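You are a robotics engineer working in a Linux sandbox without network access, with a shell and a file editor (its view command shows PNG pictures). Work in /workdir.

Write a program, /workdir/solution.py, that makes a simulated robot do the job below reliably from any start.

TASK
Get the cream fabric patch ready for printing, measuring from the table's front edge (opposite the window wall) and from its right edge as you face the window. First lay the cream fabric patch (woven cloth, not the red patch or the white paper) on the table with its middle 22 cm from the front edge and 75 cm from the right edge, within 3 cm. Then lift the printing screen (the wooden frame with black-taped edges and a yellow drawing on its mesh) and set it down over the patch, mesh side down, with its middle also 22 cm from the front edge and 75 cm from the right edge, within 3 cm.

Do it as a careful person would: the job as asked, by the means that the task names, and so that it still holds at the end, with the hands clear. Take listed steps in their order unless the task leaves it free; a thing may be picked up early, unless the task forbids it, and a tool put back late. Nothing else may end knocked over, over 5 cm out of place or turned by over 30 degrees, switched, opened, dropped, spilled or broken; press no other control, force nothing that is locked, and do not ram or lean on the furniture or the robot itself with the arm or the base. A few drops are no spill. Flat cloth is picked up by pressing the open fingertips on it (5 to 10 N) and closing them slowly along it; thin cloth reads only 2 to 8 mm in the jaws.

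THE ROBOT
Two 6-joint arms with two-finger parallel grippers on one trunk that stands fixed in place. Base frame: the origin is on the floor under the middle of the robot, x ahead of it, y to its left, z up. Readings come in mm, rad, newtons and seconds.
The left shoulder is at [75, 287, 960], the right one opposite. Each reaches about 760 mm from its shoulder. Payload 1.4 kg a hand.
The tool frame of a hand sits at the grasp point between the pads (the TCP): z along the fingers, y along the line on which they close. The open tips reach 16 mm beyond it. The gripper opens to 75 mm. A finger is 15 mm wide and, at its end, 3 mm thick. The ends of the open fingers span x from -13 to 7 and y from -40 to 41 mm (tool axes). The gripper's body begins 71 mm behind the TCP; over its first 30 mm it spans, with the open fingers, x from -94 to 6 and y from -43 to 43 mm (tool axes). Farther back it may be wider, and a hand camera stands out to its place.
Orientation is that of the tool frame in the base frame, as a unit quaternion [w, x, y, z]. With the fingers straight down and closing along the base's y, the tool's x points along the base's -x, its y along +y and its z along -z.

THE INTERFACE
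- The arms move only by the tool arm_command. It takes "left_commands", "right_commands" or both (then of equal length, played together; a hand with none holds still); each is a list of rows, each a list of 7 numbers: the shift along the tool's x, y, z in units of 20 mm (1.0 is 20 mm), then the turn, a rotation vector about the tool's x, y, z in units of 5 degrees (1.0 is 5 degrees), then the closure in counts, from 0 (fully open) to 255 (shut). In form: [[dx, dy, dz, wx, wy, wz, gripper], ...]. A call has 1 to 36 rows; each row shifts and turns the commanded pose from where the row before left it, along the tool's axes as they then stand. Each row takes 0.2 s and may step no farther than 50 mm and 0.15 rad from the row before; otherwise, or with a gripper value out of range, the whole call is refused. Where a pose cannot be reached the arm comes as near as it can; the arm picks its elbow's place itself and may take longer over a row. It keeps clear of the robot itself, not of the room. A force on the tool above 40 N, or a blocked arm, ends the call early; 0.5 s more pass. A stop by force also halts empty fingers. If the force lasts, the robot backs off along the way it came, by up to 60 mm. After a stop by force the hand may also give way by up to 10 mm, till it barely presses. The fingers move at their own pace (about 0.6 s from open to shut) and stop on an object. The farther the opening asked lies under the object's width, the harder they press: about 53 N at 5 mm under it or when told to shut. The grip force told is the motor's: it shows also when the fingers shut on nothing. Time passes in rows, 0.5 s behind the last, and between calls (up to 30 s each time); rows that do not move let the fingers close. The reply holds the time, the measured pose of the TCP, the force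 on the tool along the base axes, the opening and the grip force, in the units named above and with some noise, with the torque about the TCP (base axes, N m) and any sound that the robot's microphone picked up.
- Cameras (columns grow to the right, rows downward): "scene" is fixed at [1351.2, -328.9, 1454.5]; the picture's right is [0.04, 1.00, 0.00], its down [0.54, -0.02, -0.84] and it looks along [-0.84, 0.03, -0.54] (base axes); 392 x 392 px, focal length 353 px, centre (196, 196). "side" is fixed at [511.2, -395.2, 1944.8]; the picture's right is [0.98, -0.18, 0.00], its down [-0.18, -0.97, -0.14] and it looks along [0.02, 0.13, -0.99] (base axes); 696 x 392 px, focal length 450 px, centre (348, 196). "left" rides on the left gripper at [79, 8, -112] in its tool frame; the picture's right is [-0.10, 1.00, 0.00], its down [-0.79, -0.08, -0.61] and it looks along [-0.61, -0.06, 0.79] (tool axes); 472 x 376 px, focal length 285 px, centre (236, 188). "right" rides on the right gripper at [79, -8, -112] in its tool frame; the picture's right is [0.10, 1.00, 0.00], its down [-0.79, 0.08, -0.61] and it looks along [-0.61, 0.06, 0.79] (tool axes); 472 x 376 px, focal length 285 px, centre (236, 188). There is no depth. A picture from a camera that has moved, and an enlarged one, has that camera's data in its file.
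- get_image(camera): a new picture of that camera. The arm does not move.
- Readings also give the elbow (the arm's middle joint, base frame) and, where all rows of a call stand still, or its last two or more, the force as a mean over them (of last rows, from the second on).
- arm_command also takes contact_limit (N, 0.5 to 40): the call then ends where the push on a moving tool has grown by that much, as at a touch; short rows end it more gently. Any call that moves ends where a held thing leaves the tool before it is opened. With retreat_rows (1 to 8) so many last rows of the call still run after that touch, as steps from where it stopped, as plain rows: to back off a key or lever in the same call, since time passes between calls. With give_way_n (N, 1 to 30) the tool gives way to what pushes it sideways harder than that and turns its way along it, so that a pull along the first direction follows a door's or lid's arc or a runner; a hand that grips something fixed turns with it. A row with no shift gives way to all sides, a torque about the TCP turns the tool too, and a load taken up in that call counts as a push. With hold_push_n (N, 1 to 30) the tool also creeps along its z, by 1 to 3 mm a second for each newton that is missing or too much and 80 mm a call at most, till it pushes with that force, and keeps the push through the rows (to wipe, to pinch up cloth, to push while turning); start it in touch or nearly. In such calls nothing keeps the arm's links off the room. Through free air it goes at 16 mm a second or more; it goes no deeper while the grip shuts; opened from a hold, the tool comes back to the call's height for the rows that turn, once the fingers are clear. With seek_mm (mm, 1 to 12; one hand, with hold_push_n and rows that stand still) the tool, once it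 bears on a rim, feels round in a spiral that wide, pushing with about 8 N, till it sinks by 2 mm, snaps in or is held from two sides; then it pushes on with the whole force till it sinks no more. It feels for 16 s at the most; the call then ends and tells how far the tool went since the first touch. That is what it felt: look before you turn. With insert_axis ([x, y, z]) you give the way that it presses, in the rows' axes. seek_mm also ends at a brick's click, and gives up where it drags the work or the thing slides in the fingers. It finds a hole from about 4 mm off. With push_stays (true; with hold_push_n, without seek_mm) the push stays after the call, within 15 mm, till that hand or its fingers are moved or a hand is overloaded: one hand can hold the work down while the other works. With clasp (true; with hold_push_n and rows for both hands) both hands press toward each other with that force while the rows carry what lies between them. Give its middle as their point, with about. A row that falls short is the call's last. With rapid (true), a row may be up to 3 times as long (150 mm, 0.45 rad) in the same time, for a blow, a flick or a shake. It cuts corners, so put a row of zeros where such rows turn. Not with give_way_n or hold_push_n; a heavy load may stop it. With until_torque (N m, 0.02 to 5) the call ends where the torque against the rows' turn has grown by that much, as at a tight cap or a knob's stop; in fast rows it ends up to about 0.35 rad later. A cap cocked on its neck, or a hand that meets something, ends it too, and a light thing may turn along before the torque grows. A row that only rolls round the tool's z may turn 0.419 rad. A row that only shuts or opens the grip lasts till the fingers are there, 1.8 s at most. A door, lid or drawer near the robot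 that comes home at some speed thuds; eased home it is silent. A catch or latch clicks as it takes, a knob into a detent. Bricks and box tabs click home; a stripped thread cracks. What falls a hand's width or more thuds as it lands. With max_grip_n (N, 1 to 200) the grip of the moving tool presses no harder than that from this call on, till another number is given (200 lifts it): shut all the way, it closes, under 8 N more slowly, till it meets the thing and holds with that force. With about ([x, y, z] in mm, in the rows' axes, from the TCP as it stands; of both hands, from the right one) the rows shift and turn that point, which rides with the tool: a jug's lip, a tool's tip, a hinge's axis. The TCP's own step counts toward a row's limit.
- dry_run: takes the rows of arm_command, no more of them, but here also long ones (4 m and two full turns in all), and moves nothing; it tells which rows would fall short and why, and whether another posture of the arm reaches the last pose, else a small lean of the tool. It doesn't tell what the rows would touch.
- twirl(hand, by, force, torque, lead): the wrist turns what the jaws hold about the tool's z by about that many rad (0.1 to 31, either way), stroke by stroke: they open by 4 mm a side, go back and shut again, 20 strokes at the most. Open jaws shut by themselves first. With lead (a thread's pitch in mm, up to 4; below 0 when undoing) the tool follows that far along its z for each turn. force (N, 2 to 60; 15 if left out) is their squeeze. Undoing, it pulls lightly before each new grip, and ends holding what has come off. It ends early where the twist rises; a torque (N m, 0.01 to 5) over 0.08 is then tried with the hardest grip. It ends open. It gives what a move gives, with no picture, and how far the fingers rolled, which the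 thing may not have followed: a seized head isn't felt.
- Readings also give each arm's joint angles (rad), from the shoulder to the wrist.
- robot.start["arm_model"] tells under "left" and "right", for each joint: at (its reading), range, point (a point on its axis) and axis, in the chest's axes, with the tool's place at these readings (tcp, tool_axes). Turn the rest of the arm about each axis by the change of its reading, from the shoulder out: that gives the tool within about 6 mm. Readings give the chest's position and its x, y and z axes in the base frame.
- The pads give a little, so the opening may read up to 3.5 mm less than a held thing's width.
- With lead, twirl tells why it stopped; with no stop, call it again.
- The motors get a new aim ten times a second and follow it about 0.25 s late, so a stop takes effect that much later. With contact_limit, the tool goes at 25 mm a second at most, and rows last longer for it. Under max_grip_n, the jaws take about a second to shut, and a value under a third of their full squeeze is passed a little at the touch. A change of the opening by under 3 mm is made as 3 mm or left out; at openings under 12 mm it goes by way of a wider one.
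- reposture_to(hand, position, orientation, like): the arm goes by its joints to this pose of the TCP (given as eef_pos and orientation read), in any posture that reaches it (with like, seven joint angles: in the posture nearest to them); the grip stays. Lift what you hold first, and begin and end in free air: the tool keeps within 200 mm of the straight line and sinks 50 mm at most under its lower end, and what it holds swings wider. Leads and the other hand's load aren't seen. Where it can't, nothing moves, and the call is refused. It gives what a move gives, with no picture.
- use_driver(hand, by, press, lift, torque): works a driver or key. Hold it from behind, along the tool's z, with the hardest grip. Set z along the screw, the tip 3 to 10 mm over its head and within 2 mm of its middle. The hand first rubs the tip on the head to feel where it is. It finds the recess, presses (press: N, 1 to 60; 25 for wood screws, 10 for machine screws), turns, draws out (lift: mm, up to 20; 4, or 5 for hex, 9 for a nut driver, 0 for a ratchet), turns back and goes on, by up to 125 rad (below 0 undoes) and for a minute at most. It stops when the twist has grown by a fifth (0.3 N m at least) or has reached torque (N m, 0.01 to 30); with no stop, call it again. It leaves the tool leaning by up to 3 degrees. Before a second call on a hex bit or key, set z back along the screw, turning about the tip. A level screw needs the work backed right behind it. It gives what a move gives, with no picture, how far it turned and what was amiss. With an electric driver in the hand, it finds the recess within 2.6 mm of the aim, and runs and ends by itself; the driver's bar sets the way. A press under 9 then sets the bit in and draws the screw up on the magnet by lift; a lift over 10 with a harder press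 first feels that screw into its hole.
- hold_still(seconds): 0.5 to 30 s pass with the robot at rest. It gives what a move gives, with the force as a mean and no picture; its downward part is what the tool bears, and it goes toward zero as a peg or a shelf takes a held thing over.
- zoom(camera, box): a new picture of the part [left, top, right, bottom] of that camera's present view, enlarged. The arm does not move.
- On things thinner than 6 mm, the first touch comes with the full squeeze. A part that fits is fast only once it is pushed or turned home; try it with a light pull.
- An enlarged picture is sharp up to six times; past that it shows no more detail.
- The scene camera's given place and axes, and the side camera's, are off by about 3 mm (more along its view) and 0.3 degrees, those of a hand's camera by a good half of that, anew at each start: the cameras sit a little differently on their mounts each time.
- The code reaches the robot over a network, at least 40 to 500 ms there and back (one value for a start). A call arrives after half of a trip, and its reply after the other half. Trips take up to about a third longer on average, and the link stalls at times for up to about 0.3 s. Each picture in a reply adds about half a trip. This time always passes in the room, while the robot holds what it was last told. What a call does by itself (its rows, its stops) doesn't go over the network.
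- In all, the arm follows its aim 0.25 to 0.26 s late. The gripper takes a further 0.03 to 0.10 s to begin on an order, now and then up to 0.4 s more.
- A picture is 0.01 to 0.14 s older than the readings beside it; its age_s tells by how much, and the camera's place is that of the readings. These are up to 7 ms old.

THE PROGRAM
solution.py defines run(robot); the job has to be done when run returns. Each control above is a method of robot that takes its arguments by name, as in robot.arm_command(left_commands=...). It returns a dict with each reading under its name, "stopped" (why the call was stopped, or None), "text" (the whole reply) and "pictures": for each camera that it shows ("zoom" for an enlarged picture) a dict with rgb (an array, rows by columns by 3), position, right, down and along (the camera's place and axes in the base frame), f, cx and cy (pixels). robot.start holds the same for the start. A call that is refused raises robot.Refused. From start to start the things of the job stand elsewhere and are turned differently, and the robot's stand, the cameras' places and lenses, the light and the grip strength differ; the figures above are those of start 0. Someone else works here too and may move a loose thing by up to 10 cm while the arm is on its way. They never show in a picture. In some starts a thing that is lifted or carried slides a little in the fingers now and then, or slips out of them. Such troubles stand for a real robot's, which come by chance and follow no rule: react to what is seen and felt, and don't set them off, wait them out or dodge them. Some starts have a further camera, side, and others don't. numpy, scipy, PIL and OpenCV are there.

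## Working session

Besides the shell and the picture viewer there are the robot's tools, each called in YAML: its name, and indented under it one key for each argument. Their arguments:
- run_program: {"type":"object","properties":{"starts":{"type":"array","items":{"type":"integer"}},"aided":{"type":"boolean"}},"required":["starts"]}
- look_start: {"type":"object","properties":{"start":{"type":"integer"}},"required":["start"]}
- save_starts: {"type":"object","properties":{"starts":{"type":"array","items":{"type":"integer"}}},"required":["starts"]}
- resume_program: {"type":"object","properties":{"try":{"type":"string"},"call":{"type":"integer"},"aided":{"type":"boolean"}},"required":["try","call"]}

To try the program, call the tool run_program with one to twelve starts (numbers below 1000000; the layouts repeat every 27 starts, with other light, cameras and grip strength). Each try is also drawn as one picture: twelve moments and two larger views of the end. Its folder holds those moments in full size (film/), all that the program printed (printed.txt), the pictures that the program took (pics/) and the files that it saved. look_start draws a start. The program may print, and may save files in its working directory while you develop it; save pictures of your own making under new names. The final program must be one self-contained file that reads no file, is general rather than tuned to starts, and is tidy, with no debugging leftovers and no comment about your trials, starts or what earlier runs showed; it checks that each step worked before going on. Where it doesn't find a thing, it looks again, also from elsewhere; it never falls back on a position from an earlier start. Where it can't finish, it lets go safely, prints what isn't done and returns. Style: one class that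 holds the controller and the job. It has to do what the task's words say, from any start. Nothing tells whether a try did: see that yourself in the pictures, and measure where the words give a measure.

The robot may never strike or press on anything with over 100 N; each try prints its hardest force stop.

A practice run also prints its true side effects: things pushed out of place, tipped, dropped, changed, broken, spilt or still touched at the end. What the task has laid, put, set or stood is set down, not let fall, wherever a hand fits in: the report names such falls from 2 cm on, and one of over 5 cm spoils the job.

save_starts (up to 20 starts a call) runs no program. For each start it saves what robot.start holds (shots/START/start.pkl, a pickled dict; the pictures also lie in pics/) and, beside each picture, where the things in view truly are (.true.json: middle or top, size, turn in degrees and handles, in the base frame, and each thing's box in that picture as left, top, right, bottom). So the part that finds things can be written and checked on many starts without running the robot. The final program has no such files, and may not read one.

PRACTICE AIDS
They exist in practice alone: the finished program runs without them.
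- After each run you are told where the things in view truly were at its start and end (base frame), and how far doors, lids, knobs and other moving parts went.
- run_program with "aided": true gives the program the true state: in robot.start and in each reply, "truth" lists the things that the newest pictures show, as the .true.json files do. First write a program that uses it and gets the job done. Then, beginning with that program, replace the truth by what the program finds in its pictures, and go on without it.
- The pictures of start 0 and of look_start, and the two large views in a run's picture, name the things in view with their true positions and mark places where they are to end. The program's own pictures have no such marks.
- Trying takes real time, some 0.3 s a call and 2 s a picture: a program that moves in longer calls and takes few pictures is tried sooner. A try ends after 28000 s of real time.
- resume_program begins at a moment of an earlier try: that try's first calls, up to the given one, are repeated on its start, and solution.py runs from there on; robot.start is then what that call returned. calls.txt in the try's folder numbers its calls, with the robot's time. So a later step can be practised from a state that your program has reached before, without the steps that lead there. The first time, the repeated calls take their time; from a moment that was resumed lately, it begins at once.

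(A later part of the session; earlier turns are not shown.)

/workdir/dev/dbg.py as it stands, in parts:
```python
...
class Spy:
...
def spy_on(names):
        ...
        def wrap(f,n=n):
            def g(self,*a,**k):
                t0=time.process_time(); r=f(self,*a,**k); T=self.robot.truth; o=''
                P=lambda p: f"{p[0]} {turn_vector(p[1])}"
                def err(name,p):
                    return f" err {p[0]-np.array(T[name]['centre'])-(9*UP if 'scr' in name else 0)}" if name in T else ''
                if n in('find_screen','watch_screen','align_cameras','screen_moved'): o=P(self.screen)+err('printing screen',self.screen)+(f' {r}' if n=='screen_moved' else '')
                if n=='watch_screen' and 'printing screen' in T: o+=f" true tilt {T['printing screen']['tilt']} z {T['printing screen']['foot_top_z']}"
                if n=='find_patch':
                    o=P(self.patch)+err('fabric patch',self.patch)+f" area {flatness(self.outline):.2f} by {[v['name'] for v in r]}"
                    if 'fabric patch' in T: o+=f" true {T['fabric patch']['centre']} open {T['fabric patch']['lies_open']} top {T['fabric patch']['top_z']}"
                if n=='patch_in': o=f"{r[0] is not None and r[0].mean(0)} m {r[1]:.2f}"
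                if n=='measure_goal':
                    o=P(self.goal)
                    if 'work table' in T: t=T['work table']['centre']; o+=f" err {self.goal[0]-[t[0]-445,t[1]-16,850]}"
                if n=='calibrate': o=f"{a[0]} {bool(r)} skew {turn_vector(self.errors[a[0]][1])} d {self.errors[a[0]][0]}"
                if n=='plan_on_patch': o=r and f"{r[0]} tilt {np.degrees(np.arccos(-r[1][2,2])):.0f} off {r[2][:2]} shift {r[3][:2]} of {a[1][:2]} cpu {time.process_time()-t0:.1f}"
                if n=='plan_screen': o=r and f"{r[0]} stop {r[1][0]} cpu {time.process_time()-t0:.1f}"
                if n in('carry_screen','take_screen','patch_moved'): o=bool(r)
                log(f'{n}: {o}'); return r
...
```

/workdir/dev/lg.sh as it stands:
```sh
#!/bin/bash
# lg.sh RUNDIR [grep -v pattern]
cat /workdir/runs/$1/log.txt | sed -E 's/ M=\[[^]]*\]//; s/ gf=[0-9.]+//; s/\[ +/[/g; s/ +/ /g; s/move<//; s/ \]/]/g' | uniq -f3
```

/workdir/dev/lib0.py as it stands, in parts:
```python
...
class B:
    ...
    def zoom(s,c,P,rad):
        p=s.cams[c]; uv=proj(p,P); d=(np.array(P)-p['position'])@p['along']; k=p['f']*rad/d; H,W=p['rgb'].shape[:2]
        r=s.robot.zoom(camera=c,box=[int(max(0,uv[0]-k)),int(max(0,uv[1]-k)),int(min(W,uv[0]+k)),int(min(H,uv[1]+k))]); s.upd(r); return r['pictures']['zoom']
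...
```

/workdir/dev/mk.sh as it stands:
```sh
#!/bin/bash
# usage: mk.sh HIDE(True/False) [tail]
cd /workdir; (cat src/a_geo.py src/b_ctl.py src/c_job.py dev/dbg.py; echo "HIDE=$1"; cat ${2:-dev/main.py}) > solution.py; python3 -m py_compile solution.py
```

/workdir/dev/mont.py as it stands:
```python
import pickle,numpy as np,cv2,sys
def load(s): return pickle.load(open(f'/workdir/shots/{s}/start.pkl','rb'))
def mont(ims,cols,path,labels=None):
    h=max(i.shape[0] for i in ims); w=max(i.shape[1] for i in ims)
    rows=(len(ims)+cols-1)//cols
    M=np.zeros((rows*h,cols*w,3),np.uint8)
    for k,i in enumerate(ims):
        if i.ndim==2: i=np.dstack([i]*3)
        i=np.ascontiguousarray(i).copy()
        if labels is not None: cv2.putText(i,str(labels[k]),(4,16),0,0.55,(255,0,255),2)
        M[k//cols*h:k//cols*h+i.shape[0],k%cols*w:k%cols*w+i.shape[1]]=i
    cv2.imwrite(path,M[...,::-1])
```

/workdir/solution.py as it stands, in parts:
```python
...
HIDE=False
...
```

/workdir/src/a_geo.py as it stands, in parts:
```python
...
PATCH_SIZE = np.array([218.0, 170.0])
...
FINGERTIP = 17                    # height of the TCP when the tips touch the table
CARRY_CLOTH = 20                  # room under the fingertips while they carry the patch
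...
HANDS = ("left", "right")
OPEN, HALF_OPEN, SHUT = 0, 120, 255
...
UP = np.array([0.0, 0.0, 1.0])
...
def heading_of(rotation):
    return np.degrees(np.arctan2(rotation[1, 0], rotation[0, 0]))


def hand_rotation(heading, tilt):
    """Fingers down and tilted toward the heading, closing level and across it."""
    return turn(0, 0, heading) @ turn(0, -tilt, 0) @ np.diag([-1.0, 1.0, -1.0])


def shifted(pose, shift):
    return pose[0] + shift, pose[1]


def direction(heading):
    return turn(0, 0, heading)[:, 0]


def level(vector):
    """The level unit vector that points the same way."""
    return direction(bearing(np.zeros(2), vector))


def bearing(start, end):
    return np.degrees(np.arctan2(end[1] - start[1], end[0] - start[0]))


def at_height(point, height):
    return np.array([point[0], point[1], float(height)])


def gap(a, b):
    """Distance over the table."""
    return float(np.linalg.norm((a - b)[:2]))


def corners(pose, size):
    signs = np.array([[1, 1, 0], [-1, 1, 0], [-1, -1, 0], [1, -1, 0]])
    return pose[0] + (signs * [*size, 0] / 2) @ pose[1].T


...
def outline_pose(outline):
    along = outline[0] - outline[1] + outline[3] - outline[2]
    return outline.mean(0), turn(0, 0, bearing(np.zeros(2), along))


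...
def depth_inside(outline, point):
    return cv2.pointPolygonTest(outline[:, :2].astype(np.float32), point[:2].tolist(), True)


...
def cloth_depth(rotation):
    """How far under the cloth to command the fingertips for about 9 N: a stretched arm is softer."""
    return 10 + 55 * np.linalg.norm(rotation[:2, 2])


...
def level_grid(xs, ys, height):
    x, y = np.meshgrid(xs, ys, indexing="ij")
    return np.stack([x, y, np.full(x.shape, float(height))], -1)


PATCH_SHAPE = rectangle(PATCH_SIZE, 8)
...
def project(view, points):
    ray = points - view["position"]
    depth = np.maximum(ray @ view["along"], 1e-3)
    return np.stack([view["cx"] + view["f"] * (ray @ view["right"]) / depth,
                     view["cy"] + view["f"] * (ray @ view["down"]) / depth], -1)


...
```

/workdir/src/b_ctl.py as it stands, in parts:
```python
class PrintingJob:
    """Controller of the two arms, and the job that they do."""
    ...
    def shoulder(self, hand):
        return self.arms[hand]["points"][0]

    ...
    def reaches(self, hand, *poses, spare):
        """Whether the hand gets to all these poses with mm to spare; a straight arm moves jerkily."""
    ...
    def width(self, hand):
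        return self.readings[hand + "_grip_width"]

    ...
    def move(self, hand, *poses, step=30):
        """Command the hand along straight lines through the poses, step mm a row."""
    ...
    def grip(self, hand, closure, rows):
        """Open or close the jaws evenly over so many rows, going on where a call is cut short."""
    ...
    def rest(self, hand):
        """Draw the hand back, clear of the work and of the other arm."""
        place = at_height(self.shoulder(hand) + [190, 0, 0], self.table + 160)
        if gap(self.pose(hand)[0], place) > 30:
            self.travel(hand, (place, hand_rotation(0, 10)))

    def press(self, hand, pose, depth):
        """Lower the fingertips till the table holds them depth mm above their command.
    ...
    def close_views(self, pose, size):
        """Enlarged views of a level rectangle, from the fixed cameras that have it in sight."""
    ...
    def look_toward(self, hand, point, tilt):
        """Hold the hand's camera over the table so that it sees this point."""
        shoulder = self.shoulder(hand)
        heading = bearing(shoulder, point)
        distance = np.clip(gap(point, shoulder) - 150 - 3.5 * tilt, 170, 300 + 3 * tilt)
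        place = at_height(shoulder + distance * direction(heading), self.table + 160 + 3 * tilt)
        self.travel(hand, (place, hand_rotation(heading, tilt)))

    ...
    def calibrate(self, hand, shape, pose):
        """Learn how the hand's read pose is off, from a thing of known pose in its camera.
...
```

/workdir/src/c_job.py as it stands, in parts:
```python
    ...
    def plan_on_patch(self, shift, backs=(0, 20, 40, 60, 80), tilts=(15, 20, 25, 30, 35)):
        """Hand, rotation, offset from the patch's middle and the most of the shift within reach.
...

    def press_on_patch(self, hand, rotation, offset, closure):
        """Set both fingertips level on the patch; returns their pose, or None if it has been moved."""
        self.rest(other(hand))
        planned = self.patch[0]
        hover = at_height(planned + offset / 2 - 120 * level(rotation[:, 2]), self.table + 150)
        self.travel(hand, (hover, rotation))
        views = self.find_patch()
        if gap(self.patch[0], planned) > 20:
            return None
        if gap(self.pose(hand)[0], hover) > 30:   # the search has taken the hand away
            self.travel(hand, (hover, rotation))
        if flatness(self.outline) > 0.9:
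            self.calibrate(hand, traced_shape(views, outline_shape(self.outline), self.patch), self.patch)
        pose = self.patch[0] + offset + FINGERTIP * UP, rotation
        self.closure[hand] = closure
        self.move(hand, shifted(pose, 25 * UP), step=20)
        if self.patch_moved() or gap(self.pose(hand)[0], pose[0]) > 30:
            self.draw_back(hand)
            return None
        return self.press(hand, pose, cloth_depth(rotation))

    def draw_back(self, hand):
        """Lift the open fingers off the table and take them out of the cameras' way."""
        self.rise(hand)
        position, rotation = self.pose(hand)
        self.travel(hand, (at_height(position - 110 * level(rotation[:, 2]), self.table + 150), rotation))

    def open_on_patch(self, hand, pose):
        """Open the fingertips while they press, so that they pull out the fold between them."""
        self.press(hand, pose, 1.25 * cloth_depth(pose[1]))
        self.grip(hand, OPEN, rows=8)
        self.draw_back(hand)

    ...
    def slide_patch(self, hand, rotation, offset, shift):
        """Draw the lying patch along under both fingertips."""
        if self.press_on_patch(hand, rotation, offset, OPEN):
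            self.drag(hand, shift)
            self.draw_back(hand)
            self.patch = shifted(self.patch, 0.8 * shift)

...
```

```bash
cd /workdir && sed -i 's/of {a\[1\]\[:2\]}/of {a[0][:2]}/' dev/dbg.py && ls runs/019_start6/pics runs/019_start8/pics runs/019_start0/pics | grep png | tr '\n' ' '; cat dev/pz.py; dev/lg.sh 019_start6 | cut -c1-200 | head -40
```

```text
000_left.png 000_right.png 000_scene.png 000_side.png 001_zoom.png 003_left.png 007_left.png 021_zoom.png 032_zoom.png 000_left.png 000_right.png 000_scene.png 000_side.png 001_zoom.png 003_left.png 007_left.png 021_zoom.png 032_zoom.png 042_zoom.png 053_zoom.png 055_right.png 000_left.png 000_right.png 000_scene.png 000_side.png 001_zoom.png 003_left.png 007_left.png 021_zoom.png 035_zoom.png 047_zoom.png 060_zoom.png import sys,glob,json; sys.path.insert(0,'/workdir/dev')
from mont import *
# pz.py RUN cols scale names...   montage of chosen pictures
d='/workdir/runs/'+sys.argv[1]; fs=[glob.glob(f'{d}/pics/{int(n):03d}_*.png')[0] for n in sys.argv[4:]]
ims=[cv2.imread(f)[...,::-1] for f in fs]; ims=[i[:,152:544] if i.shape[1]>500 else i for i in ims]
k=float(sys.argv[3]); mont([cv2.resize(i,None,fx=k,fy=k,interpolation=cv2.INTER_AREA) for i in ims],int(sys.argv[2]),'/workdir/dev/v/a.png',[f.split('/')[-1][:-4] for f in fs])
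 #1 zoom side patch [551.0, 121.0, 851.0] open 1.0 top 851.0 yaw -3 screen [682.0, -440.0, 859.0] yaw 0.0 tilt 0 z [850.0, 868.0]
 #2[1.9] travel l p=[341.8 195.6 1009.5] dp=[83.8 103.3 -1.] dR=[0.2 -0.5 -19.7] F=[-1.6 0.3 -0.7] w=75.1 
 #3 get_image left patch [551.0, 121.0, 851.0] open 1.0 top 851.0 yaw -3 screen [682.0, -440.0, 859.0] yaw 0.0 tilt 0 z [850.0, 868.0]
calibrate: left True skew [1.5 2. 0.3] d [0.4 6. -0.]
plan_on_patch: None
plan_on_patch: left tilt 35 off [-13.2 7.1] shift [41.4 -109.8] of (0, 15) cpu 0.5
 #4[5.0] travel r p=[251.4 -299.9 1010.3] dp=[-33.3 -128.7 0.6] dR=[-0.6 -10.1 -0.6] F=[4.3 -0.1 3.7] w=75.1 
 #5[6.8] travel l p=[438. 182.2 998.8] dp=[95.8 -21. -11.2] dR=[-16.1 -32.9 -7.9] F=[6.2 -3.6 2.4] w=75.1 
 #6 get_image left patch [551.0, 121.0, 851.0] open 1.0 top 851.0 yaw -3 screen [682.0, -440.0, 859.0] yaw 0.0 tilt 0 z [850.0, 868.0]
calibrate: left True skew [1. 3.3 0.7] d [1.4 4.3 -7.1]
 #7[9.6] press_on_patch l p=[536.3 130.1 895.9] dp=[96.3 -49.9 -97.] dR=[-0.1 -1.3 -0.5] F=[2. 0.4 1.5] w=56.1 
 #8[13.2] press l p=[544.6 125.9 867.6] dp=[6.8 -2.3 -25.4] dR=[-3.7 -8. -0.4] F=[2.9 -1.3 8.3] w=56.1 
 #9[16.7] grip<<module> l p=[543.8 125.4 867.5] dp=[29.1 -15.3 41.1] dR=[-3.9 -7.9 -0.6] F=[1.6 -1.5 6.1] w=2.0 
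 #10[20.1] <module> l p=[537.3 128.1 890.8] dp=[22.6 -12.6 64.4] dR=[-0.5 -0.4 -0.1] F=[-4.9 1.9 -0.7] w=2.0 
 #11[23.8] <module> l p=[581.1 20.8 894.3] dp=[43.3 -107.4 6.7] dR=[-0.9 -0.3 -0.2] F=[-7.6 3.6 -0.9] w=2.0 
 #12[27.2] press l p=[581.8 19.3 868.7] dp=[2.6 0.9 -18.9] dR=[-3.8 -6.9 -0.1] F=[3.8 -2. 7.] w=2.0 
 #13[30.1] grip<<module> l p=[581.5 16.6 868.5] dp=[25.4 -14.3 42.4] dR=[-4. -7.4 -0.5] F=[0.6 -0.5 5.9] w=74.5 
 #14[33.5] rise l p=[545.2 36.6 930.7] dp=[-10.9 5.7 104.6] dR=[-3.7 -7.6 -0.5] F=[6.8 -2.8 0.2] w=74.8 
 #15[35.2] travel l p=[453.6 87.2 1000.] dp=[-87.8 48.4 65.] dR=[0. -0.3 0.] F=[4.4 -2.9 1.2] w=74.8 
 #16 zoom side patch [613.0, 60.0, 855.0] open 0.73 top 877.0 yaw 17 screen [682.0, -440.0, 859.0] yaw 0.0 tilt 0 z [850.0, 868.0]
plan_on_patch: left tilt 35 off [0. -0.] shift [0. 0.] of (0, 20) cpu 0.0
 #17[36.5] travel l p=[500.1 107.6 1002.6] dp=[51.4 18.3 2.6] dR=[3.1 7.1 4.9] F=[-7.4 2.5 -3.8] w=74.8 
 #18[39.0] press_on_patch l p=[613.4 59.9 898.1] dp=[110.5 -47.9 -101.9] dR=[-0.4 -0.9 -0.5] F=[-11.9 4.3 -2.6] w=39.8 
 #19[42.6] press l p=[612.7 60.3 868.8] dp=[-0.3 0.3 -24.2] dR=[-3. -7. -0.5] F=[4.3 -1.6 7.5] w=39.8 
 #20[43.8] press l p=[612.9 60.4 868.7] dp=[24. -10.1 42.3] dR=[-3.7 -8.7 -0.5] F=[5.2 -3.7 8.1] w=39.8 
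 #21[51.3] grip<open_on_patch l p=[613.4 61.7 868.] dp=[30.5 -11.4 51.1] dR=[-3.8 -8.9 -0.4] F=[0.1 0.5 6.5] w=74.5 
 #22[55.0] rise l p=[572.3 80.8 931.9] dp=[-10.6 7.7 115.] dR=[-3.6 -8.9 -0.6] F=[7.7 -4.3 0.1] w=74.5 
 #23[56.7] travel l p=[476.1 125.6 1000.3] dp=[-93.1 44.4 65.3] dR=[-0.2 -0.2 -0.] F=[4.1 -2.2 2.4] w=74.5 
 #24 zoom side patch [616.0, 63.0, 855.0] open 0.75 top 874.0 yaw 16 screen [682.0, -440.0, 859.0] yaw 0.0 tilt 0 z [850.0, 868.0]
plan_on_patch: left tilt 35 off [0. -0.] shift [0. 0.] of (0, 20) cpu 0.0
 #25[58.0] travel l p=[506.8 111.6 1003.7] dp=[35.1 -13.6 3.7] dR=[3.3 8.2 0.5] F=[-7.8 3.9 -4.2] w=74.5 
 #26[60.4] press_on_patch l p=[619.7 65. 900.2] dp=[114.1 -45.1 -99.8] dR=[-0.4 -0.8 -0.2] F=[-13.8 6.3 -1.9] w=39.4 
 #27[64.3] press l p=[617.9 65.7 869.5] dp=[1.9 2.7 -23.5] dR=[-2.9 -6.8 -0.2] F=[7.7 -1.9 6.2] w=39.4 
 #28[65.5] press l p=[617.7 65.9 868.7] dp=[25.9 -7.4 42.3] dR=[-3.5 -8.4 -0.1] F=[2.6 -1.1 8.3] w=39.4 
 #29[68.2] grip<open_on_patch l p=[618.8 67.1 868.5] dp=[33. -8.8 50.9] dR=[-3.8 -8.7 0.5] F=[0.9 0. 7.7] w=74.8 
 #30[71.8] rise l p=[581.6 86.2 932.] dp=[-4.2 10.3 114.4] dR=[-3.8 -8.7 0.6] F=[5. -2.6 0.2] w=75.1 
 #31[73.5] travel l p=[484.9 129.8 1002.3] dp=[-89.9 44.3 67.3] dR=[-0.3 -0.2 0.4] F=[4.4 -3. 1.1] w=75.1 
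 #32 zoom side patch [618.0, 48.0, 854.0] open 0.76 top 873.0 yaw 17 screen [682.0, -440.0, 859.0] yaw 0.0 tilt 0 z [850.0, 868.0]
plan_on_patch: left tilt 35 off [-18.2 8.2] shift [0. 0.] of (0, 20) cpu 0.1
 #33[74.8] travel l p=[500.7 105.4 1004.4] dp=[20.6 -23.2 4.4] dR=[3.6 8.4 -1.7] F=[-9.2 4.3 -3.4] w=75.1 
```

```bash
cd /workdir && python3 - <<'E'
import sys,glob; sys.path.insert(0,'dev')
from mont import *
fs=[f'runs/019_start6/pics/{n:03d}_zoom.png' for n in (21,32,42,53)]+[f'runs/019_start8/pics/{n:03d}_zoom.png' for n in (21,35,47,60)]+['runs/019_start0/pics/021_zoom.png','runs/019_start0/pics/032_zoom.png']+sorted(glob.glob('runs/018_start12/pics/*zoom.png'))[-4:-2]
ims=[cv2.resize(cv2.imread(f)[...,::-1],(330,330),interpolation=cv2.INTER_AREA) for f in fs]
mont(ims,4,'dev/v/a.png',[f[5:17]+f[-13:-9] for f in fs])
E
```

```text
(no output)
```

View /workdir/dev/v/a.png

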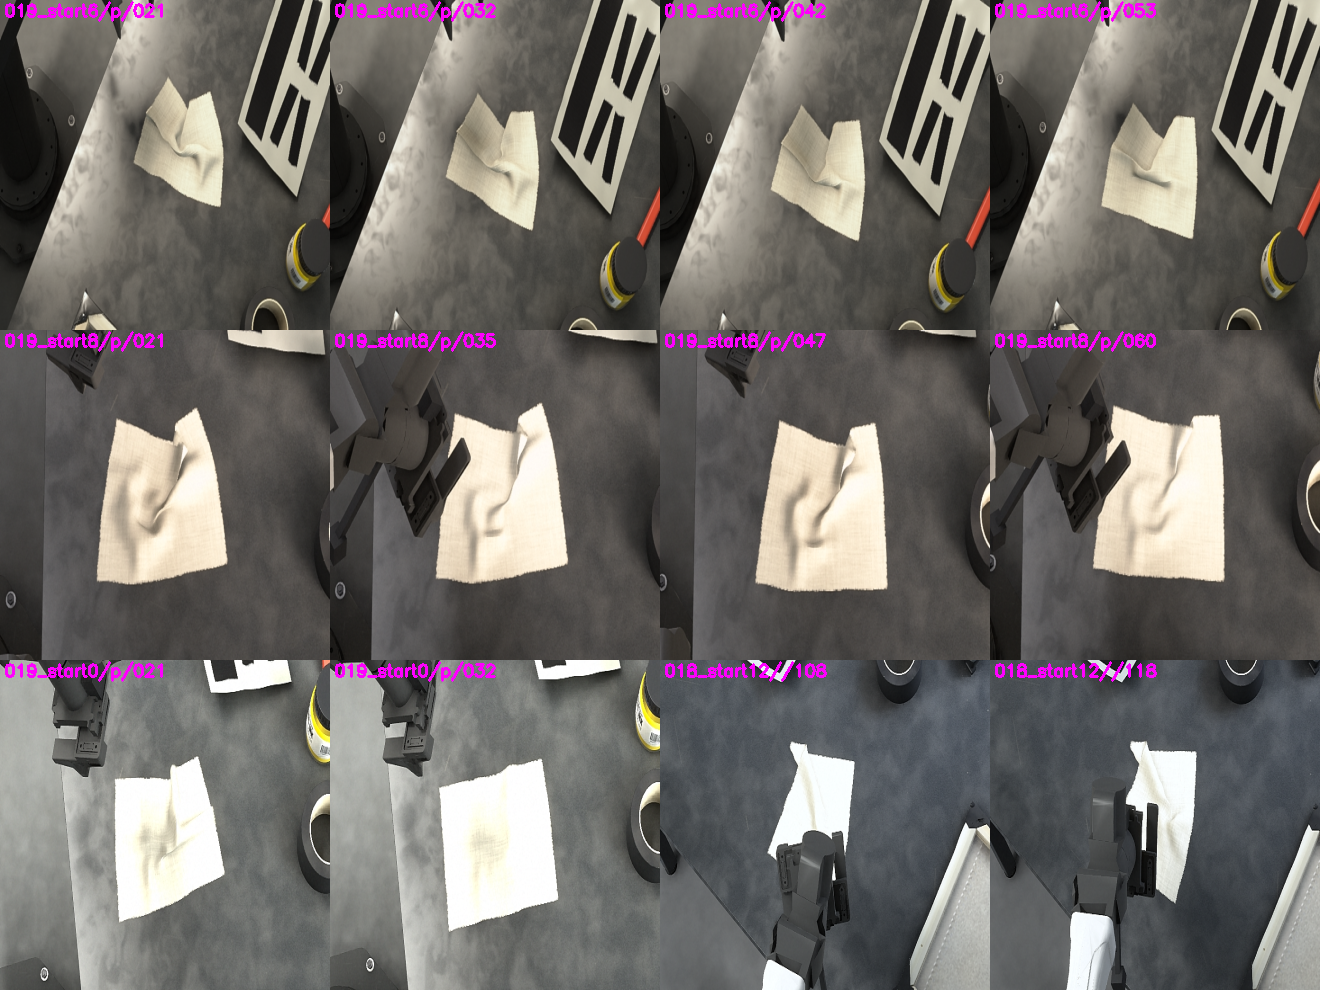

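```bash
cd /workdir && cat dev/dbg.py | cut -c1-220; python3 -c "import cv2; print(cv2.__version__)"
```

```text
# ======== development wrapper
import types, time
np.set_printoptions(precision=1,suppress=True,linewidth=220)
LOG=[]
def log(*a): LOG.append(' '.join(str(x) for x in a)); open('log.txt','a').write(LOG[-1]+'\n')
class Spy:
    def __init__(s,robot,hide_side=False):
        s.r=robot; s.start=dict(robot.start); s.Refused=robot.Refused; s.truth={}; s.n=0; s.job=None; s.upd(robot.start)
        if hide_side: s.start['pictures']={k:v for k,v in s.start['pictures'].items() if k!='side'}
    def upd(s,r):
        t=r.get('truth') or []
        if isinstance(t,dict): t=t.get('things',[])
        for x in t: s.truth[x['name']]=x
        return t
    def __getattr__(s,n):
        f=getattr(s.r,n)
        def g(**kw):
            r=f(**kw); s.n+=1; t=s.upd(r)
            if n in('arm_command','reposture_to'):
                import sys
                fr=sys._getframe(1); names=[]
                while fr and len(names)<3:
                    if fr.f_code.co_name not in('send','run','<listcomp>'): names.append(fr.f_code.co_name)
                    fr=fr.f_back
                if n=='reposture_to': log(f"  #{s.n} REPOSTURE {kw['hand']} {np.array(kw['position'])} {r['stopped']}")
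                for h in HANDS:
                    if h+'_commands' in kw:
                        w,x,y,z=r[h+'_orientation']; R=Rotation.from_quat([x,y,z,w]).as_matrix(); p=np.array(r[h+'_eef_pos']); cp,cR=s.job.command[h]; tp=p+s.job.errors[h][0]
                        extra=[l for l in r['text'].split('\n') if not l.startswith(('left_','right_','chest','clock','stops so','stopped')) and 'joints allow' not in l]
                        log(f"  #{s.n}[{r['clock']}] {'<'.join(names[:2])} {h[0]} p={tp} dp={p-cp} dR={turn_vector(R@cR.T)} F={np.array(r[h+'_contact_force'])} M={r[h+'_moment']} w={r[h+'_grip_width']} gf={r[h+'_grip_for
            else:
                o=''
                for x in t:
                    if x['name']=='fabric patch':
                        c=np.array(x['own_corners']); d=c[1]-c[0]+c[2]-c[3]
                        o+=f" patch {x['centre']} open {x['lies_open']} top {x['top_z']} yaw {np.degrees(np.arctan2(d[1],d[0])):.0f}"
                    if x['name']=='printing screen': o+=f" screen {x['centre']} yaw {x['yaw']+90} tilt {x['tilt']} z {x['foot_top_z']}"
                log(f"  #{s.n} {n} {kw.get('camera')}{o}")
            return r
        return g

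def spy_on(names):
    for n in names:
        def wrap(f,n=n):
            def g(self,*a,**k):
                t0=time.process_time(); r=f(self,*a,**k); T=self.robot.truth; o=''
                P=lambda p: f"{p[0]} {turn_vector(p[1])}"
                def err(name,p):
                    return f" err {p[0]-np.array(T[name]['centre'])-(9*UP if 'scr' in name else 0)}" if name in T else ''
                if n in('find_screen','watch_screen','align_cameras','screen_moved'): o=P(self.screen)+err('printing screen',self.screen)+(f' {r}' if n=='screen_moved' else '')
                if n=='watch_screen' and 'printing screen' in T: o+=f" true tilt {T['printing screen']['tilt']} z {T['printing screen']['foot_top_z']}"
                if n=='find_patch':
                    o=P(self.patch)+err('fabric patch',self.patch)+f" area {flatness(self.outline):.2f} by {[v['name'] for v in r]}"
                    if 'fabric patch' in T: o+=f" true {T['fabric patch']['centre']} open {T['fabric patch']['lies_open']} top {T['fabric patch']['top_z']}"
                if n=='patch_in': o=f"{r[0] is not None and r[0].mean(0)} m {r[1]:.2f}"
                if n=='measure_goal':
                    o=P(self.goal)
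                    if 'work table' in T: t=T['work table']['centre']; o+=f" err {self.goal[0]-[t[0]-445,t[1]-16,850]}"
                if n=='calibrate': o=f"{a[0]} {bool(r)} skew {turn_vector(self.errors[a[0]][1])} d {self.errors[a[0]][0]}"
                if n=='plan_on_patch': o=r and f"{r[0]} tilt {np.degrees(np.arccos(-r[1][2,2])):.0f} off {r[2][:2]} shift {r[3][:2]} of {a[0][:2]} cpu {time.process_time()-t0:.1f}"
                if n=='plan_screen': o=r and f"{r[0]} stop {r[1][0]} cpu {time.process_time()-t0:.1f}"
                if n in('carry_screen','take_screen','patch_moved'): o=bool(r)
                log(f'{n}: {o}'); return r
            return g
        setattr(PrintingJob,n,wrap(getattr(PrintingJob,n)))
spy_on('find_screen watch_screen align_cameras find_patch patch_in patch_moved screen_moved measure_goal calibrate plan_on_patch plan_screen carry_patch slide_patch spread_patch take_screen carry_screen draw_screen_near'
_fe=first_edge
def first_edge(view,*a):
    r=_fe(view,*a); log('   edge',view['name'],round(a[1]),r and (a[0]+r[0]*direction(a[1])).round(),r and float(r[1])); return r
4.12.0
```

```bash
cd /workdir && cat > dev/e9.py <<'E'
def spot_points(views, around):
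    cell = 4.0
    span = np.arange(-260, 261, cell)
    grid = level_grid(around[0] + span, around[1] + span, around[2])
    paleness = np.full(grid.shape[:2], np.nan)
    for layer in (sample(view, grid) for view in views):
        if np.isfinite(layer).mean() > 0.2:
            table, cloth = np.nanpercentile(layer, (30, 97))
            paleness = np.fmin(paleness, (layer - table) / max(cloth - table, 0.3))
    mask = ndimage.binary_fill_holes(ndimage.binary_closing(paleness > 0.5))
    labels, count = ndimage.label(ndimage.binary_opening(mask, np.ones((3, 3)), iterations=4))
    spots = [labels == label for label in range(1, count + 1)]
    spots = [spot for spot in spots if 0.25 < spot.sum() * cell ** 2 / PATCH_SIZE.prod() < 1.15]
    if not spots: return None
    spot = min(spots, key=lambda spot: gap(grid[spot].mean(0), around))
    rim=grid[spot & ~ndimage.binary_erosion(spot)]
    hull=cv2.convexHull(rim[:,:2].astype(np.float32))[:,0]
    d=[depth_inside(hull,p) for p in rim]
    return rim[np.argmax(d)],max(d)
def run(robot):
    spy=Spy(robot,HIDE); j=spy.job=PrintingJob(spy); T=spy.truth
    t=T['work table']['centre']; goal=np.array([t[0]-445,t[1]-16,851.]); j.goal=goal,np.eye(3)
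    s=T['printing screen']['centre']; j.screen=np.array([s[0],s[1],868.]),np.eye(3)
    home=np.array(T['fabric patch']['centre']); rng=np.random.default_rng(SEED+int(s[0]*7+abs(j.lenses['scene']['position'][1])))
    def res(*a): open('res.txt','a').write(' '.join(str(x) for x in a)+'\n')
    def look():
        P=j.patch[0] if j.patch else home
        lens=j.lenses['side']; px=project(lens,corners((P,np.eye(3)),(330,330)))
        box=[int(v) for v in (*np.clip(px.min(0),0,(696,392)),*np.clip(px.max(0),0,(696,392)))]
        spy.zoom(camera='side',box=box)
        x=T['fabric patch']; c=np.array(x['own_corners'],float)[[2,3,0,1]]; c[:,2]=851
        j.outline=c; j.patch=at_height(x['centre'],851),outline_pose(c)[1]
        return x['lies_open'],x['top_z']-851
    def plan(shift,swing,lead,line=None,at=None):
        P=j.patch[0]; way=level(shift) if line is None else line
        for share,sw,back,tilt,hand in product(np.arange(1,0.45,-0.1),[s for s in (90,75,60,45,30,15,0) if s<=swing][:3],(0,15),range(15,36,5),HANDS):
            sh=j.shoulder(hand); off=lead*way if at is None else at-P
            ends=(P+off,P+off+share*shift); far=max(ends,key=lambda e:gap(e,sh)); b=bearing(sh,far)
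            d=(bearing(np.zeros(2),way)-b+90)%180-90
            R=hand_rotation(b+d*sw/90,tilt); off=off-back*direction(b)
            poses=[(e-back*direction(b)+(FINGERTIP+CARRY_CLOTH)*UP,R) for e in ends]
            if gap(far,sh)-back<680 and j.reaches(hand,*poses,spare=20): return hand,R,off,share*shift,abs(d*(1-sw/90))
    j.find_patch=lambda: []; j.patch_moved=lambda: False
    look(); j.look_toward('left',home,0); j.calibrate('left',PATCH_SHAPE,j.patch)
    order=list(rng.permutation(len(VARIANTS)))*3
    for cycle in range(CYCLES):
        name,opening,lift,force,swing,lead=VARIANTS[order[cycle]]
        p=plan(at_height(goal-j.patch[0],0),swing,lead)
        if not p: res(name,'noplan'); continue
        h,R,off,shift,mis=p; yaw=heading_of(j.patch[1])
        pose=j.press_on_patch(h,R,off,255*(1-opening/75))
        j.grip(h,SHUT,rows=opening//8); up=shifted(pose,lift*UP); w=j.width(h)
        if w>0.8:
            j.move(h,up,step=5); w2=j.width(h); j.move(h,shifted(up,shift),step=8); pose=shifted(pose,shift)
            j.press(h,pose,force*cloth_depth(R))
        else: w2=0
        j.grip(h,OPEN,rows=8); j.draw_back(h); want=pose[0]-off; j.patch=want,j.patch[1]
        o,top=look()
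        res(name,f"{h[0]} tilt {np.degrees(np.arccos(-R[2,2])):.0f} mis {mis:.0f} shift {np.linalg.norm(shift):.0f} w {w} {w2} open {o} top {top} miss {gap(j.patch[0],want):.0f} yaw {yaw:.0f}->{heading_of(j.patch[1]):.0f}")
        for roll in (0,0,0):
            if o>0.95: break
            j.rest(h); n=spot_points(j.close_views(j.patch,PATCH_SIZE+240),j.patch[0])
            if not n: res('    nospot'); break
            line=level(n[0]-j.patch[0]); at=n[0]-28*line
            p=plan(np.zeros(3),90,0,line,at)
            if not p: res('    noplan'); break
            h,R,off,_,mis=p; j.outline=corners(j.patch,PATCH_SIZE*.9)
            pose=j.press_on_patch(h,R,off,255*(1-40/75)); j.open_on_patch(h,pose)
            o,top=look(); res(f"    spread {h} notch {n[1]:.0f} at {off[:2].round()} mis {mis:.0f} open {o} top {top}")
        if o<0.93: break
        for _ in range(2):
            back=at_height(home-j.patch[0],0)
            if np.linalg.norm(back)<40 or cycle==CYCLES-1: break
            p=j.plan_on_patch(back)
            if p: j.slide_patch(*p); o,top=look()
    j.rest('left'); j.view('right')
E
cat > /tmp/p.py <<'E'
SEED=1; CYCLES=4
VARIANTS=[('along',56,20,1.0,90,0),('lead',56,20,1.0,0,42),('trail',56,20,1.0,0,-40),('alonglead',56,20,1.0,90,50)]
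E
cat dev/e9.py /tmp/p.py > /tmp/tail.py; dev/mk.sh False /tmp/tail.py
```

```text
(no output)
```

run_program:
  starts: [6,8,0,17]
  aided: true

```text
start 6: the program ran to its end; ended at 62 s after 31 calls; force stops 0; side effects: none; picture: runs/020_start6/film.png
truly, at the start (base frame, mm): fabric patch middle [551.0, 121.0, 851.0], its own corners [[437.0, 40.0, 851.0], [655.0, 29.0, 851.0], [664.0, 199.0, 851.0], [446.0, 209.0, 851.0]], 100% lying open; work table middle [1065.0, -46.0, 425.0], turned -90.0 degrees; printing screen middle [682.0, -440.0, 859.0], turned -90.0 degrees
truly, at the end (base frame, mm): fabric patch middle [578.0, 22.0, 855.0], its own corners [[472.0, 50.0, 851.0], [626.0, -47.0, 851.0], [639.0, 96.0, 851.0], [518.0, 57.0, 862.0]], 42% lying open; work table middle [1065.0, -46.0, 425.0], turned -90.0 degrees; printing screen middle [682.0, -440.0, 859.0], turned -90.0 degrees

start 8: the program ran to its end; ended at 153 s after 74 calls; force stops 0; side effects: none; picture: runs/020_start8/film.png
truly, at the start (base frame, mm): fabric patch middle [451.0, 121.0, 851.0], its own corners [[337.0, 40.0, 851.0], [555.0, 29.0, 851.0], [564.0, 199.0, 851.0], [346.0, 209.0, 851.0]], 100% lying open; work table middle [965.0, -46.0, 425.0], turned -90.0 degrees; printing screen middle [556.0, -426.0, 859.0], turned -90.0 degrees
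truly, at the end (base frame, mm): fabric patch middle [531.0, -57.0, 853.0], its own corners [[443.0, -149.0, 851.0], [643.0, -62.0, 851.0], [636.0, -1.0, 851.0], [429.0, 2.0, 851.0]], 65% lying open; work table middle [965.0, -46.0, 425.0], turned -90.0 degrees; printing screen middle [556.0, -426.0, 859.0], turned -90.0 degrees; cloth tape roll middle [805.0, -65.0, 874.0], turned -90.0 degrees; jar lid middle [830.0, 65.0, 936.0], turned -100.0 degrees; long tape strip middle [639.0, 285.0, 857.0], its own corners [[609.0, 423.0, 860.0], [622.0, 149.0, 883.0], [669.0, 149.0, 874.0], [657.0, 424.0, 864.0]], 100% lying open; ink jar middle [830.0, 65.0, 895.0], turned -100.0 degrees

start 0: the program ran to its end; ended at 134 s after 52 calls; force stops 0; side effects: none; picture: runs/020_start0/film.png
truly, at the start (base frame, mm): fabric patch middle [501.0, 171.0, 851.0], its own corners [[387.0, 90.0, 851.0], [605.0, 79.0, 851.0], [614.0, 249.0, 851.0], [396.0, 259.0, 851.0]], 100% lying open; work table middle [1015.0, 4.0, 425.0], turned -90.0 degrees; printing screen middle [618.0, -456.0, 859.0], turned -90.0 degrees
truly, at the end (base frame, mm): fabric patch middle [516.0, 144.0, 851.0], its own corners [[404.0, 69.0, 851.0], [610.0, 45.0, 851.0], [632.0, 213.0, 851.0], [417.0, 238.0, 851.0]], 100% lying open; work table middle [1015.0, 4.0, 425.0], turned -90.0 degrees; printing screen middle [618.0, -456.0, 859.0], turned -90.0 degrees

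start 17: the program ran to its end; ended at 119 s after 50 calls; force stops 0; side effects: none; picture: runs/020_start17/film.png
truly, at the start (base frame, mm): fabric patch middle [501.0, 121.0, 851.0], its own corners [[387.0, 40.0, 851.0], [605.0, 29.0, 851.0], [614.0, 199.0, 851.0], [396.0, 209.0, 851.0]], 100% lying open; work table middle [1015.0, -46.0, 425.0], turned -90.0 degrees; printing screen middle [544.0, -481.0, 859.0], turned -90.0 degrees
truly, at the end (base frame, mm): fabric patch middle [524.0, 109.0, 851.0], its own corners [[407.0, 35.0, 851.0], [616.0, 11.0, 851.0], [642.0, 179.0, 851.0], [425.0, 202.0, 851.0]], 100% lying open; work table middle [1015.0, -46.0, 425.0], turned -90.0 degrees; printing screen middle [544.0, -481.0, 859.0], turned -90.0 degrees
```

```bash
cd /workdir && for d in runs/020_*; do echo == $d; cat $d/res.txt; done
```

```text
== runs/020_start0
alonglead l tilt 35 mis 6 shift 156 w 0.0 0 open 1.0 top 4.0 miss 17 yaw -3->-2
trail l tilt 30 mis 45 shift 186 w 0.0 0 open 1.0 top 12.0 miss 18 yaw -2->-10
along l tilt 35 mis 15 shift 172 w 0.0 0 open 1.0 top 5.0 miss 21 yaw -10->-9
lead l tilt 35 mis 38 shift 171 w 0.0 0 open 1.0 top 10.0 miss 25 yaw -7->-7
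== runs/020_start17
along l tilt 35 mis 6 shift 156 w 0.0 0 open 1.0 top 3.0 miss 16 yaw -3->-2
lead r tilt 35 mis 68 shift 187 w 2.3 2.3 open 1.0 top 9.0 miss 9 yaw -2->2
trail l tilt 35 mis 37 shift 189 w 0.0 0 open 1.0 top 8.0 miss 19 yaw -8->-6
alonglead noplan
== runs/020_start6
lead noplan
trail l tilt 35 mis 41 shift 156 w 2.0 2.0 open 0.42 top 33.0 miss 47 yaw -3->-9
    spread right notch 29 at [-12.  -7.] mis 8 open 0.42 top 22.0
    noplan
== runs/020_start8
alonglead r tilt 35 mis 11 shift 196 w 0.0 0 open 1.0 top 0.0 miss 16 yaw -3->2
along l tilt 35 mis 0 shift 202 w 0.0 0 open 1.0 top 0.0 miss 20 yaw 2->1
trail l tilt 25 mis 43 shift 195 w 1.8 1.8 open 0.64 top 18.0 miss 22 yaw 1->14
    spread left notch 27 at [-1.  2.] mis 0 open 0.66 top 21.0
    spread left notch 30 at [-12.  10.] mis 0 open 0.64 top 20.0
    spread right notch 13 at [ 0. 12.] mis 0 open 0.65 top 17.0
```

```bash
cd /workdir && python3 - <<'E'
s=open('src/c_job.py').read()
s=s.replace("def press_on_patch(self, hand, rotation, offset, closure):","def press_on_patch(self, hand, rotation, offset, closure, firmness=1):")
s=s.replace("return self.press(hand, pose, cloth_depth(rotation))\n\n    def draw_back","return self.press(hand, pose, firmness * cloth_depth(rotation))\n\n    def draw_back")
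open('src/c_job.py','w').write(s)
s=open('dev/e9.py').read()
a=s.index("        p=plan(at_height(goal"); b=s.index("        for roll in (0,0,0):")
body=s[a:b].replace("if not p: res(name,'noplan'); continue","if not p: res(name,'noplan'); o=1; break").replace("255*(1-opening/75))","255*(1-opening/75),firm)")
body="        for opening,firm in ((opening,1.0),(opening+6,1.2),(opening+14,1.35)):\n"+''.join('    '+l+'\n' for l in body.splitlines())+"            if w>0.8: break\n"
body=body.replace('f"{h[0]} tilt','f"o{opening} {h[0]} tilt')
s=s[:a]+body+s[b:]
s=s.replace("np.arange(1,0.45,-0.1)","np.arange(1,0.35,-0.1)")
open('dev/e9.py','w').write(s)
E
cat > /tmp/p.py <<'E'
SEED=1; CYCLES=3
VARIANTS=[('lead40',54,20,1.0,0,40),('lead55',54,20,1.0,0,55),('lead55h',54,32,1.0,0,55)]
E
cat dev/e9.py /tmp/p.py > /tmp/tail.py; dev/mk.sh False /tmp/tail.py
```

```text
(no output)
```

run_program:
  starts: [6,8,0,12,21,4,24,2]
  aided: true

```text
start 6: the program ran to its end; ended at 194 s after 88 calls; force stops 0; side effects: none; picture: runs/021_start6/film.png
truly, at the start (base frame, mm): fabric patch middle [551.0, 121.0, 851.0], its own corners [[437.0, 40.0, 851.0], [655.0, 29.0, 851.0], [664.0, 199.0, 851.0], [446.0, 209.0, 851.0]], 100% lying open; work table middle [1065.0, -46.0, 425.0], turned -90.0 degrees; printing screen middle [682.0, -440.0, 859.0], turned -90.0 degrees
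truly, at the end (base frame, mm): fabric patch middle [588.0, 24.0, 851.0], its own corners [[485.0, -63.0, 851.0], [687.0, -66.0, 851.0], [699.0, 104.0, 851.0], [481.0, 106.0, 851.0]], 100% lying open; work table middle [1065.0, -46.0, 425.0], turned -90.0 degrees; printing screen middle [682.0, -440.0, 859.0], turned -90.0 degrees

start 8: the program ran to its end; ended at 160 s after 68 calls; force stops 0; side effects: none; picture: runs/021_start8/film.png
truly, at the start (base frame, mm): fabric patch middle [451.0, 121.0, 851.0], its own corners [[337.0, 40.0, 851.0], [555.0, 29.0, 851.0], [564.0, 199.0, 851.0], [346.0, 209.0, 851.0]], 100% lying open; work table middle [965.0, -46.0, 425.0], turned -90.0 degrees; printing screen middle [556.0, -426.0, 859.0], turned -90.0 degrees
truly, at the end (base frame, mm): fabric patch middle [534.0, -57.0, 852.0], its own corners [[464.0, -175.0, 851.0], [654.0, -108.0, 851.0], [612.0, 57.0, 851.0], [405.0, -16.0, 851.0]], 100% lying open; work table middle [965.0, -46.0, 425.0], turned -90.0 degrees; printing screen middle [556.0, -426.0, 859.0], turned -90.0 degrees; long tape strip middle [639.0, 285.0, 857.0], its own corners [[609.0, 423.0, 860.0], [622.0, 149.0, 883.0], [669.0, 149.0, 874.0], [657.0, 424.0, 864.0]], 100% lying open; cloth tape roll middle [805.0, -65.0, 874.0], turned -90.0 degrees

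start 0: the program ran to its end; ended at 203 s after 73 calls; force stops 0; side effects: none; picture: runs/021_start0/film.png
truly, at the start (base frame, mm): fabric patch middle [501.0, 171.0, 851.0], its own corners [[387.0, 90.0, 851.0], [605.0, 79.0, 851.0], [614.0, 249.0, 851.0], [396.0, 259.0, 851.0]], 100% lying open; work table middle [1015.0, 4.0, 425.0], turned -90.0 degrees; printing screen middle [618.0, -456.0, 859.0], turned -90.0 degrees
truly, at the end (base frame, mm): fabric patch middle [568.0, 12.0, 851.0], its own corners [[444.0, -45.0, 851.0], [641.0, -99.0, 851.0], [695.0, 62.0, 851.0], [487.0, 119.0, 851.0]], 100% lying open; work table middle [1015.0, 4.0, 425.0], turned -90.0 degrees; printing screen middle [618.0, -456.0, 859.0], turned -90.0 degrees

start 12: the program ran to its end; ended at 152 s after 66 calls; force stops 0; side effects: none; picture: runs/021_start12/film.png
truly, at the start (base frame, mm): fabric patch middle [501.0, 121.0, 851.0], its own corners [[387.0, 40.0, 851.0], [605.0, 29.0, 851.0], [614.0, 199.0, 851.0], [396.0, 209.0, 851.0]], 100% lying open; work table middle [1015.0, -46.0, 425.0], turned -90.0 degrees; printing screen middle [626.0, -524.0, 859.0], turned -90.0 degrees
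truly, at the end (base frame, mm): fabric patch middle [574.0, -55.0, 852.0], its own corners [[443.0, -99.0, 851.0], [628.0, -167.0, 851.0], [707.0, -20.0, 851.0], [504.0, 59.0, 851.0]], 99% lying open; work table middle [1015.0, -46.0, 425.0], turned -90.0 degrees; printing screen middle [626.0, -524.0, 859.0], turned -90.0 degrees; cloth tape roll middle [855.0, -65.0, 874.0], turned -90.0 degrees

start 21: the program ran to its end; ended at 144 s after 62 calls; force stops 0; side effects: none; picture: runs/021_start21/film.png
truly, at the start (base frame, mm): fabric patch middle [551.0, 171.0, 851.0], its own corners [[437.0, 90.0, 851.0], [655.0, 79.0, 851.0], [664.0, 249.0, 851.0], [446.0, 259.0, 851.0]], 100% lying open; work table middle [1065.0, 4.0, 425.0], turned -90.0 degrees; printing screen middle [590.0, -468.0, 859.0], turned -90.0 degrees
truly, at the end (base frame, mm): fabric patch middle [589.0, 84.0, 851.0], its own corners [[484.0, 1.0, 851.0], [691.0, -6.0, 851.0], [699.0, 164.0, 851.0], [483.0, 170.0, 851.0]], 100% lying open; work table middle [1065.0, 4.0, 425.0], turned -90.0 degrees; printing screen middle [590.0, -468.0, 859.0], turned -90.0 degrees

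start 4: the program ran to its end; ended at 208 s after 82 calls; force stops 0; side effects: none; picture: runs/021_start4/film.png
truly, at the start (base frame, mm): fabric patch middle [501.0, 221.0, 851.0], its own corners [[387.0, 140.0, 851.0], [605.0, 129.0, 851.0], [614.0, 299.0, 851.0], [396.0, 309.0, 851.0]], 100% lying open; work table middle [1015.0, 54.0, 425.0], turned -90.0 degrees; printing screen middle [584.0, -418.0, 859.0], turned -90.0 degrees
truly, at the end (base frame, mm): fabric patch middle [548.0, 29.0, 851.0], its own corners [[524.0, -102.0, 851.0], [682.0, 26.0, 851.0], [580.0, 162.0, 851.0], [412.0, 24.0, 851.0]], 100% lying open; work table middle [1015.0, 54.0, 425.0], turned -90.0 degrees; printing screen middle [584.0, -418.0, 859.0], turned -90.0 degrees

start 24: the program ran to its end; ended at 162 s after 65 calls; force stops 0; side effects: none; picture: runs/021_start24/film.png
truly, at the start (base frame, mm): fabric patch middle [451.0, 121.0, 851.0], its own corners [[337.0, 40.0, 851.0], [555.0, 29.0, 851.0], [564.0, 199.0, 851.0], [346.0, 209.0, 851.0]], 100% lying open; work table middle [965.0, -46.0, 425.0], turned -90.0 degrees; printing screen middle [537.0, -367.0, 859.0], turned -90.0 degrees
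truly, at the end (base frame, mm): fabric patch middle [534.0, -58.0, 852.0], its own corners [[413.0, -124.0, 851.0], [604.0, -160.0, 851.0], [659.0, 0.0, 851.0], [444.0, 42.0, 851.0]], 99% lying open; work table middle [965.0, -46.0, 425.0], turned -90.0 degrees; printing screen middle [537.0, -367.0, 859.0], turned -90.0 degrees; cloth tape roll middle [805.0, -65.0, 874.0], turned -90.0 degrees; long tape strip middle [639.0, 285.0, 857.0], its own corners [[609.0, 423.0, 860.0], [622.0, 149.0, 883.0], [669.0, 149.0, 874.0], [657.0, 424.0, 864.0]], 100% lying open

start 2: the program ran to its end; ended at 148 s after 68 calls; force stops 0; side effects: none; picture: runs/021_start2/film.png
truly, at the start (base frame, mm): fabric patch middle [451.0, 221.0, 851.0], its own corners [[337.0, 140.0, 851.0], [555.0, 129.0, 851.0], [564.0, 299.0, 851.0], [346.0, 309.0, 851.0]], 100% lying open; work table middle [965.0, 54.0, 425.0], turned -90.0 degrees; printing screen middle [622.0, -327.0, 859.0], turned -90.0 degrees; long tape strip middle [639.0, 385.0, 857.0], its own corners [[609.0, 523.0, 860.0], [622.0, 249.0, 883.0], [669.0, 249.0, 874.0], [657.0, 524.0, 864.0]], 100% lying open
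truly, at the end (base frame, mm): fabric patch middle [529.0, 29.0, 851.0], its own corners [[403.0, -24.0, 851.0], [603.0, -84.0, 851.0], [657.0, 77.0, 851.0], [449.0, 139.0, 851.0]], 100% lying open; work table middle [965.0, 54.0, 425.0], turned -90.0 degrees; printing screen middle [622.0, -327.0, 859.0], turned -90.0 degrees; long tape strip middle [639.0, 385.0, 857.0], its own corners [[609.0, 523.0, 860.0], [622.0, 249.0, 883.0], [669.0, 249.0, 874.0], [657.0, 524.0, 864.0]], 100% lying open
```

```bash
cd /workdir && for d in runs/021_*; do echo == $d; cat $d/res.txt; done
```

```text
== runs/021_start0
lead40 o54 l tilt 35 mis 37 shift 176 w 1.6 1.6 open 1.0 top 5.0 miss 15 yaw -3->0
lead55h o54 l tilt 35 mis 38 shift 149 w 0.0 0 open 0.99 top 11.0 miss 27 yaw -6->-1
lead55h o60 l tilt 35 mis 41 shift 113 w 2.3 2.3 open 1.0 top 11.0 miss 18 yaw -1->-10
lead55 o54 l tilt 35 mis 39 shift 147 w 2.3 2.3 open 1.0 top 14.0 miss 14 yaw -12->-15
== runs/021_start12
lead55 o54 r tilt 35 mis 72 shift 196 w 2.1 2.1 open 1.0 top 15.0 miss 7 yaw -3->7
lead40 o54 r tilt 35 mis 70 shift 185 w 2.4 2.4 open 0.99 top 17.0 miss 14 yaw -9->-6
lead55h o54 r tilt 30 mis 73 shift 178 w 2.4 2.4 open 0.99 top 13.0 miss 8 yaw -28->-21
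== runs/021_start2
lead55h o54 l tilt 30 mis 36 shift 196 w 2.2 2.2 open 1.0 top 5.0 miss 14 yaw -3->-5
lead40 o54 l tilt 25 mis 39 shift 179 w 2.0 1.8 open 1.0 top 9.0 miss 13 yaw -11->-13
lead55 o54 l tilt 30 mis 37 shift 182 w 2.2 2.2 open 1.0 top 8.0 miss 13 yaw -15->-17
== runs/021_start21
lead40 o54 l tilt 35 mis 44 shift 98 w 1.8 1.8 open 1.0 top 7.0 miss 24 yaw -3->-12
lead55 o54 l tilt 35 mis 46 shift 76 w 1.8 1.8 open 1.0 top 7.0 miss 14 yaw -9->-7
lead55h o54 l tilt 35 mis 46 shift 76 w 2.1 2.1 open 1.0 top 7.0 miss 14 yaw -5->-2
== runs/021_start24
lead55h o54 r tilt 30 mis 69 shift 196 w 2.0 2.0 open 1.0 top 9.0 miss 17 yaw -3->-6
lead40 o54 r tilt 30 mis 65 shift 195 w 2.8 2.8 open 1.0 top 17.0 miss 11 yaw -10->-6
lead55 o54 r tilt 30 mis 68 shift 188 w 2.4 2.4 open 0.99 top 21.0 miss 15 yaw -8->-11
== runs/021_start4
lead55 o54 l tilt 35 mis 39 shift 196 w 0.0 0 open 1.0 top 4.0 miss 19 yaw -3->0
lead55 o60 l tilt 35 mis 43 shift 183 w 0.0 0 open 1.0 top 2.0 miss 11 yaw 0->8
lead55 o68 l tilt 35 mis 45 shift 174 w 1.8 1.8 open 1.0 top 6.0 miss 8 yaw 8->17
lead40 o54 l tilt 35 mis 42 shift 189 w 1.6 1.6 open 1.0 top 9.0 miss 11 yaw 13->23
lead55h o54 l tilt 35 mis 42 shift 166 w 2.0 2.0 open 1.0 top 10.0 miss 31 yaw 15->39
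== runs/021_start6
lead55 o54 l tilt 35 mis 40 shift 78 w 1.7 1.7 open 0.91 top 18.0 miss 20 yaw -3->-6
    spread right notch 16 at [-34. -27.] mis 0 open 0.94 top 14.0
    spread right notch 16 at [-44. -26.] mis 0 open 1.0 top 10.0
lead55h o54 l tilt 35 mis 41 shift 73 w 1.7 1.7 open 1.0 top 9.0 miss 17 yaw -4->-9
lead40 o54 l tilt 35 mis 40 shift 93 w 2.0 2.0 open 1.0 top 9.0 miss 2 yaw -9->-1
== runs/021_start8
lead55h o54 r tilt 30 mis 69 shift 196 w 2.2 2.2 open 1.0 top 12.0 miss 12 yaw -3->1
lead40 o54 r tilt 30 mis 67 shift 186 w 2.2 2.2 open 1.0 top 12.0 miss 13 yaw 1->11
lead55 o54 r tilt 30 mis 70 shift 187 w 2.2 2.2 open 1.0 top 11.0 miss 15 yaw 11->19
```

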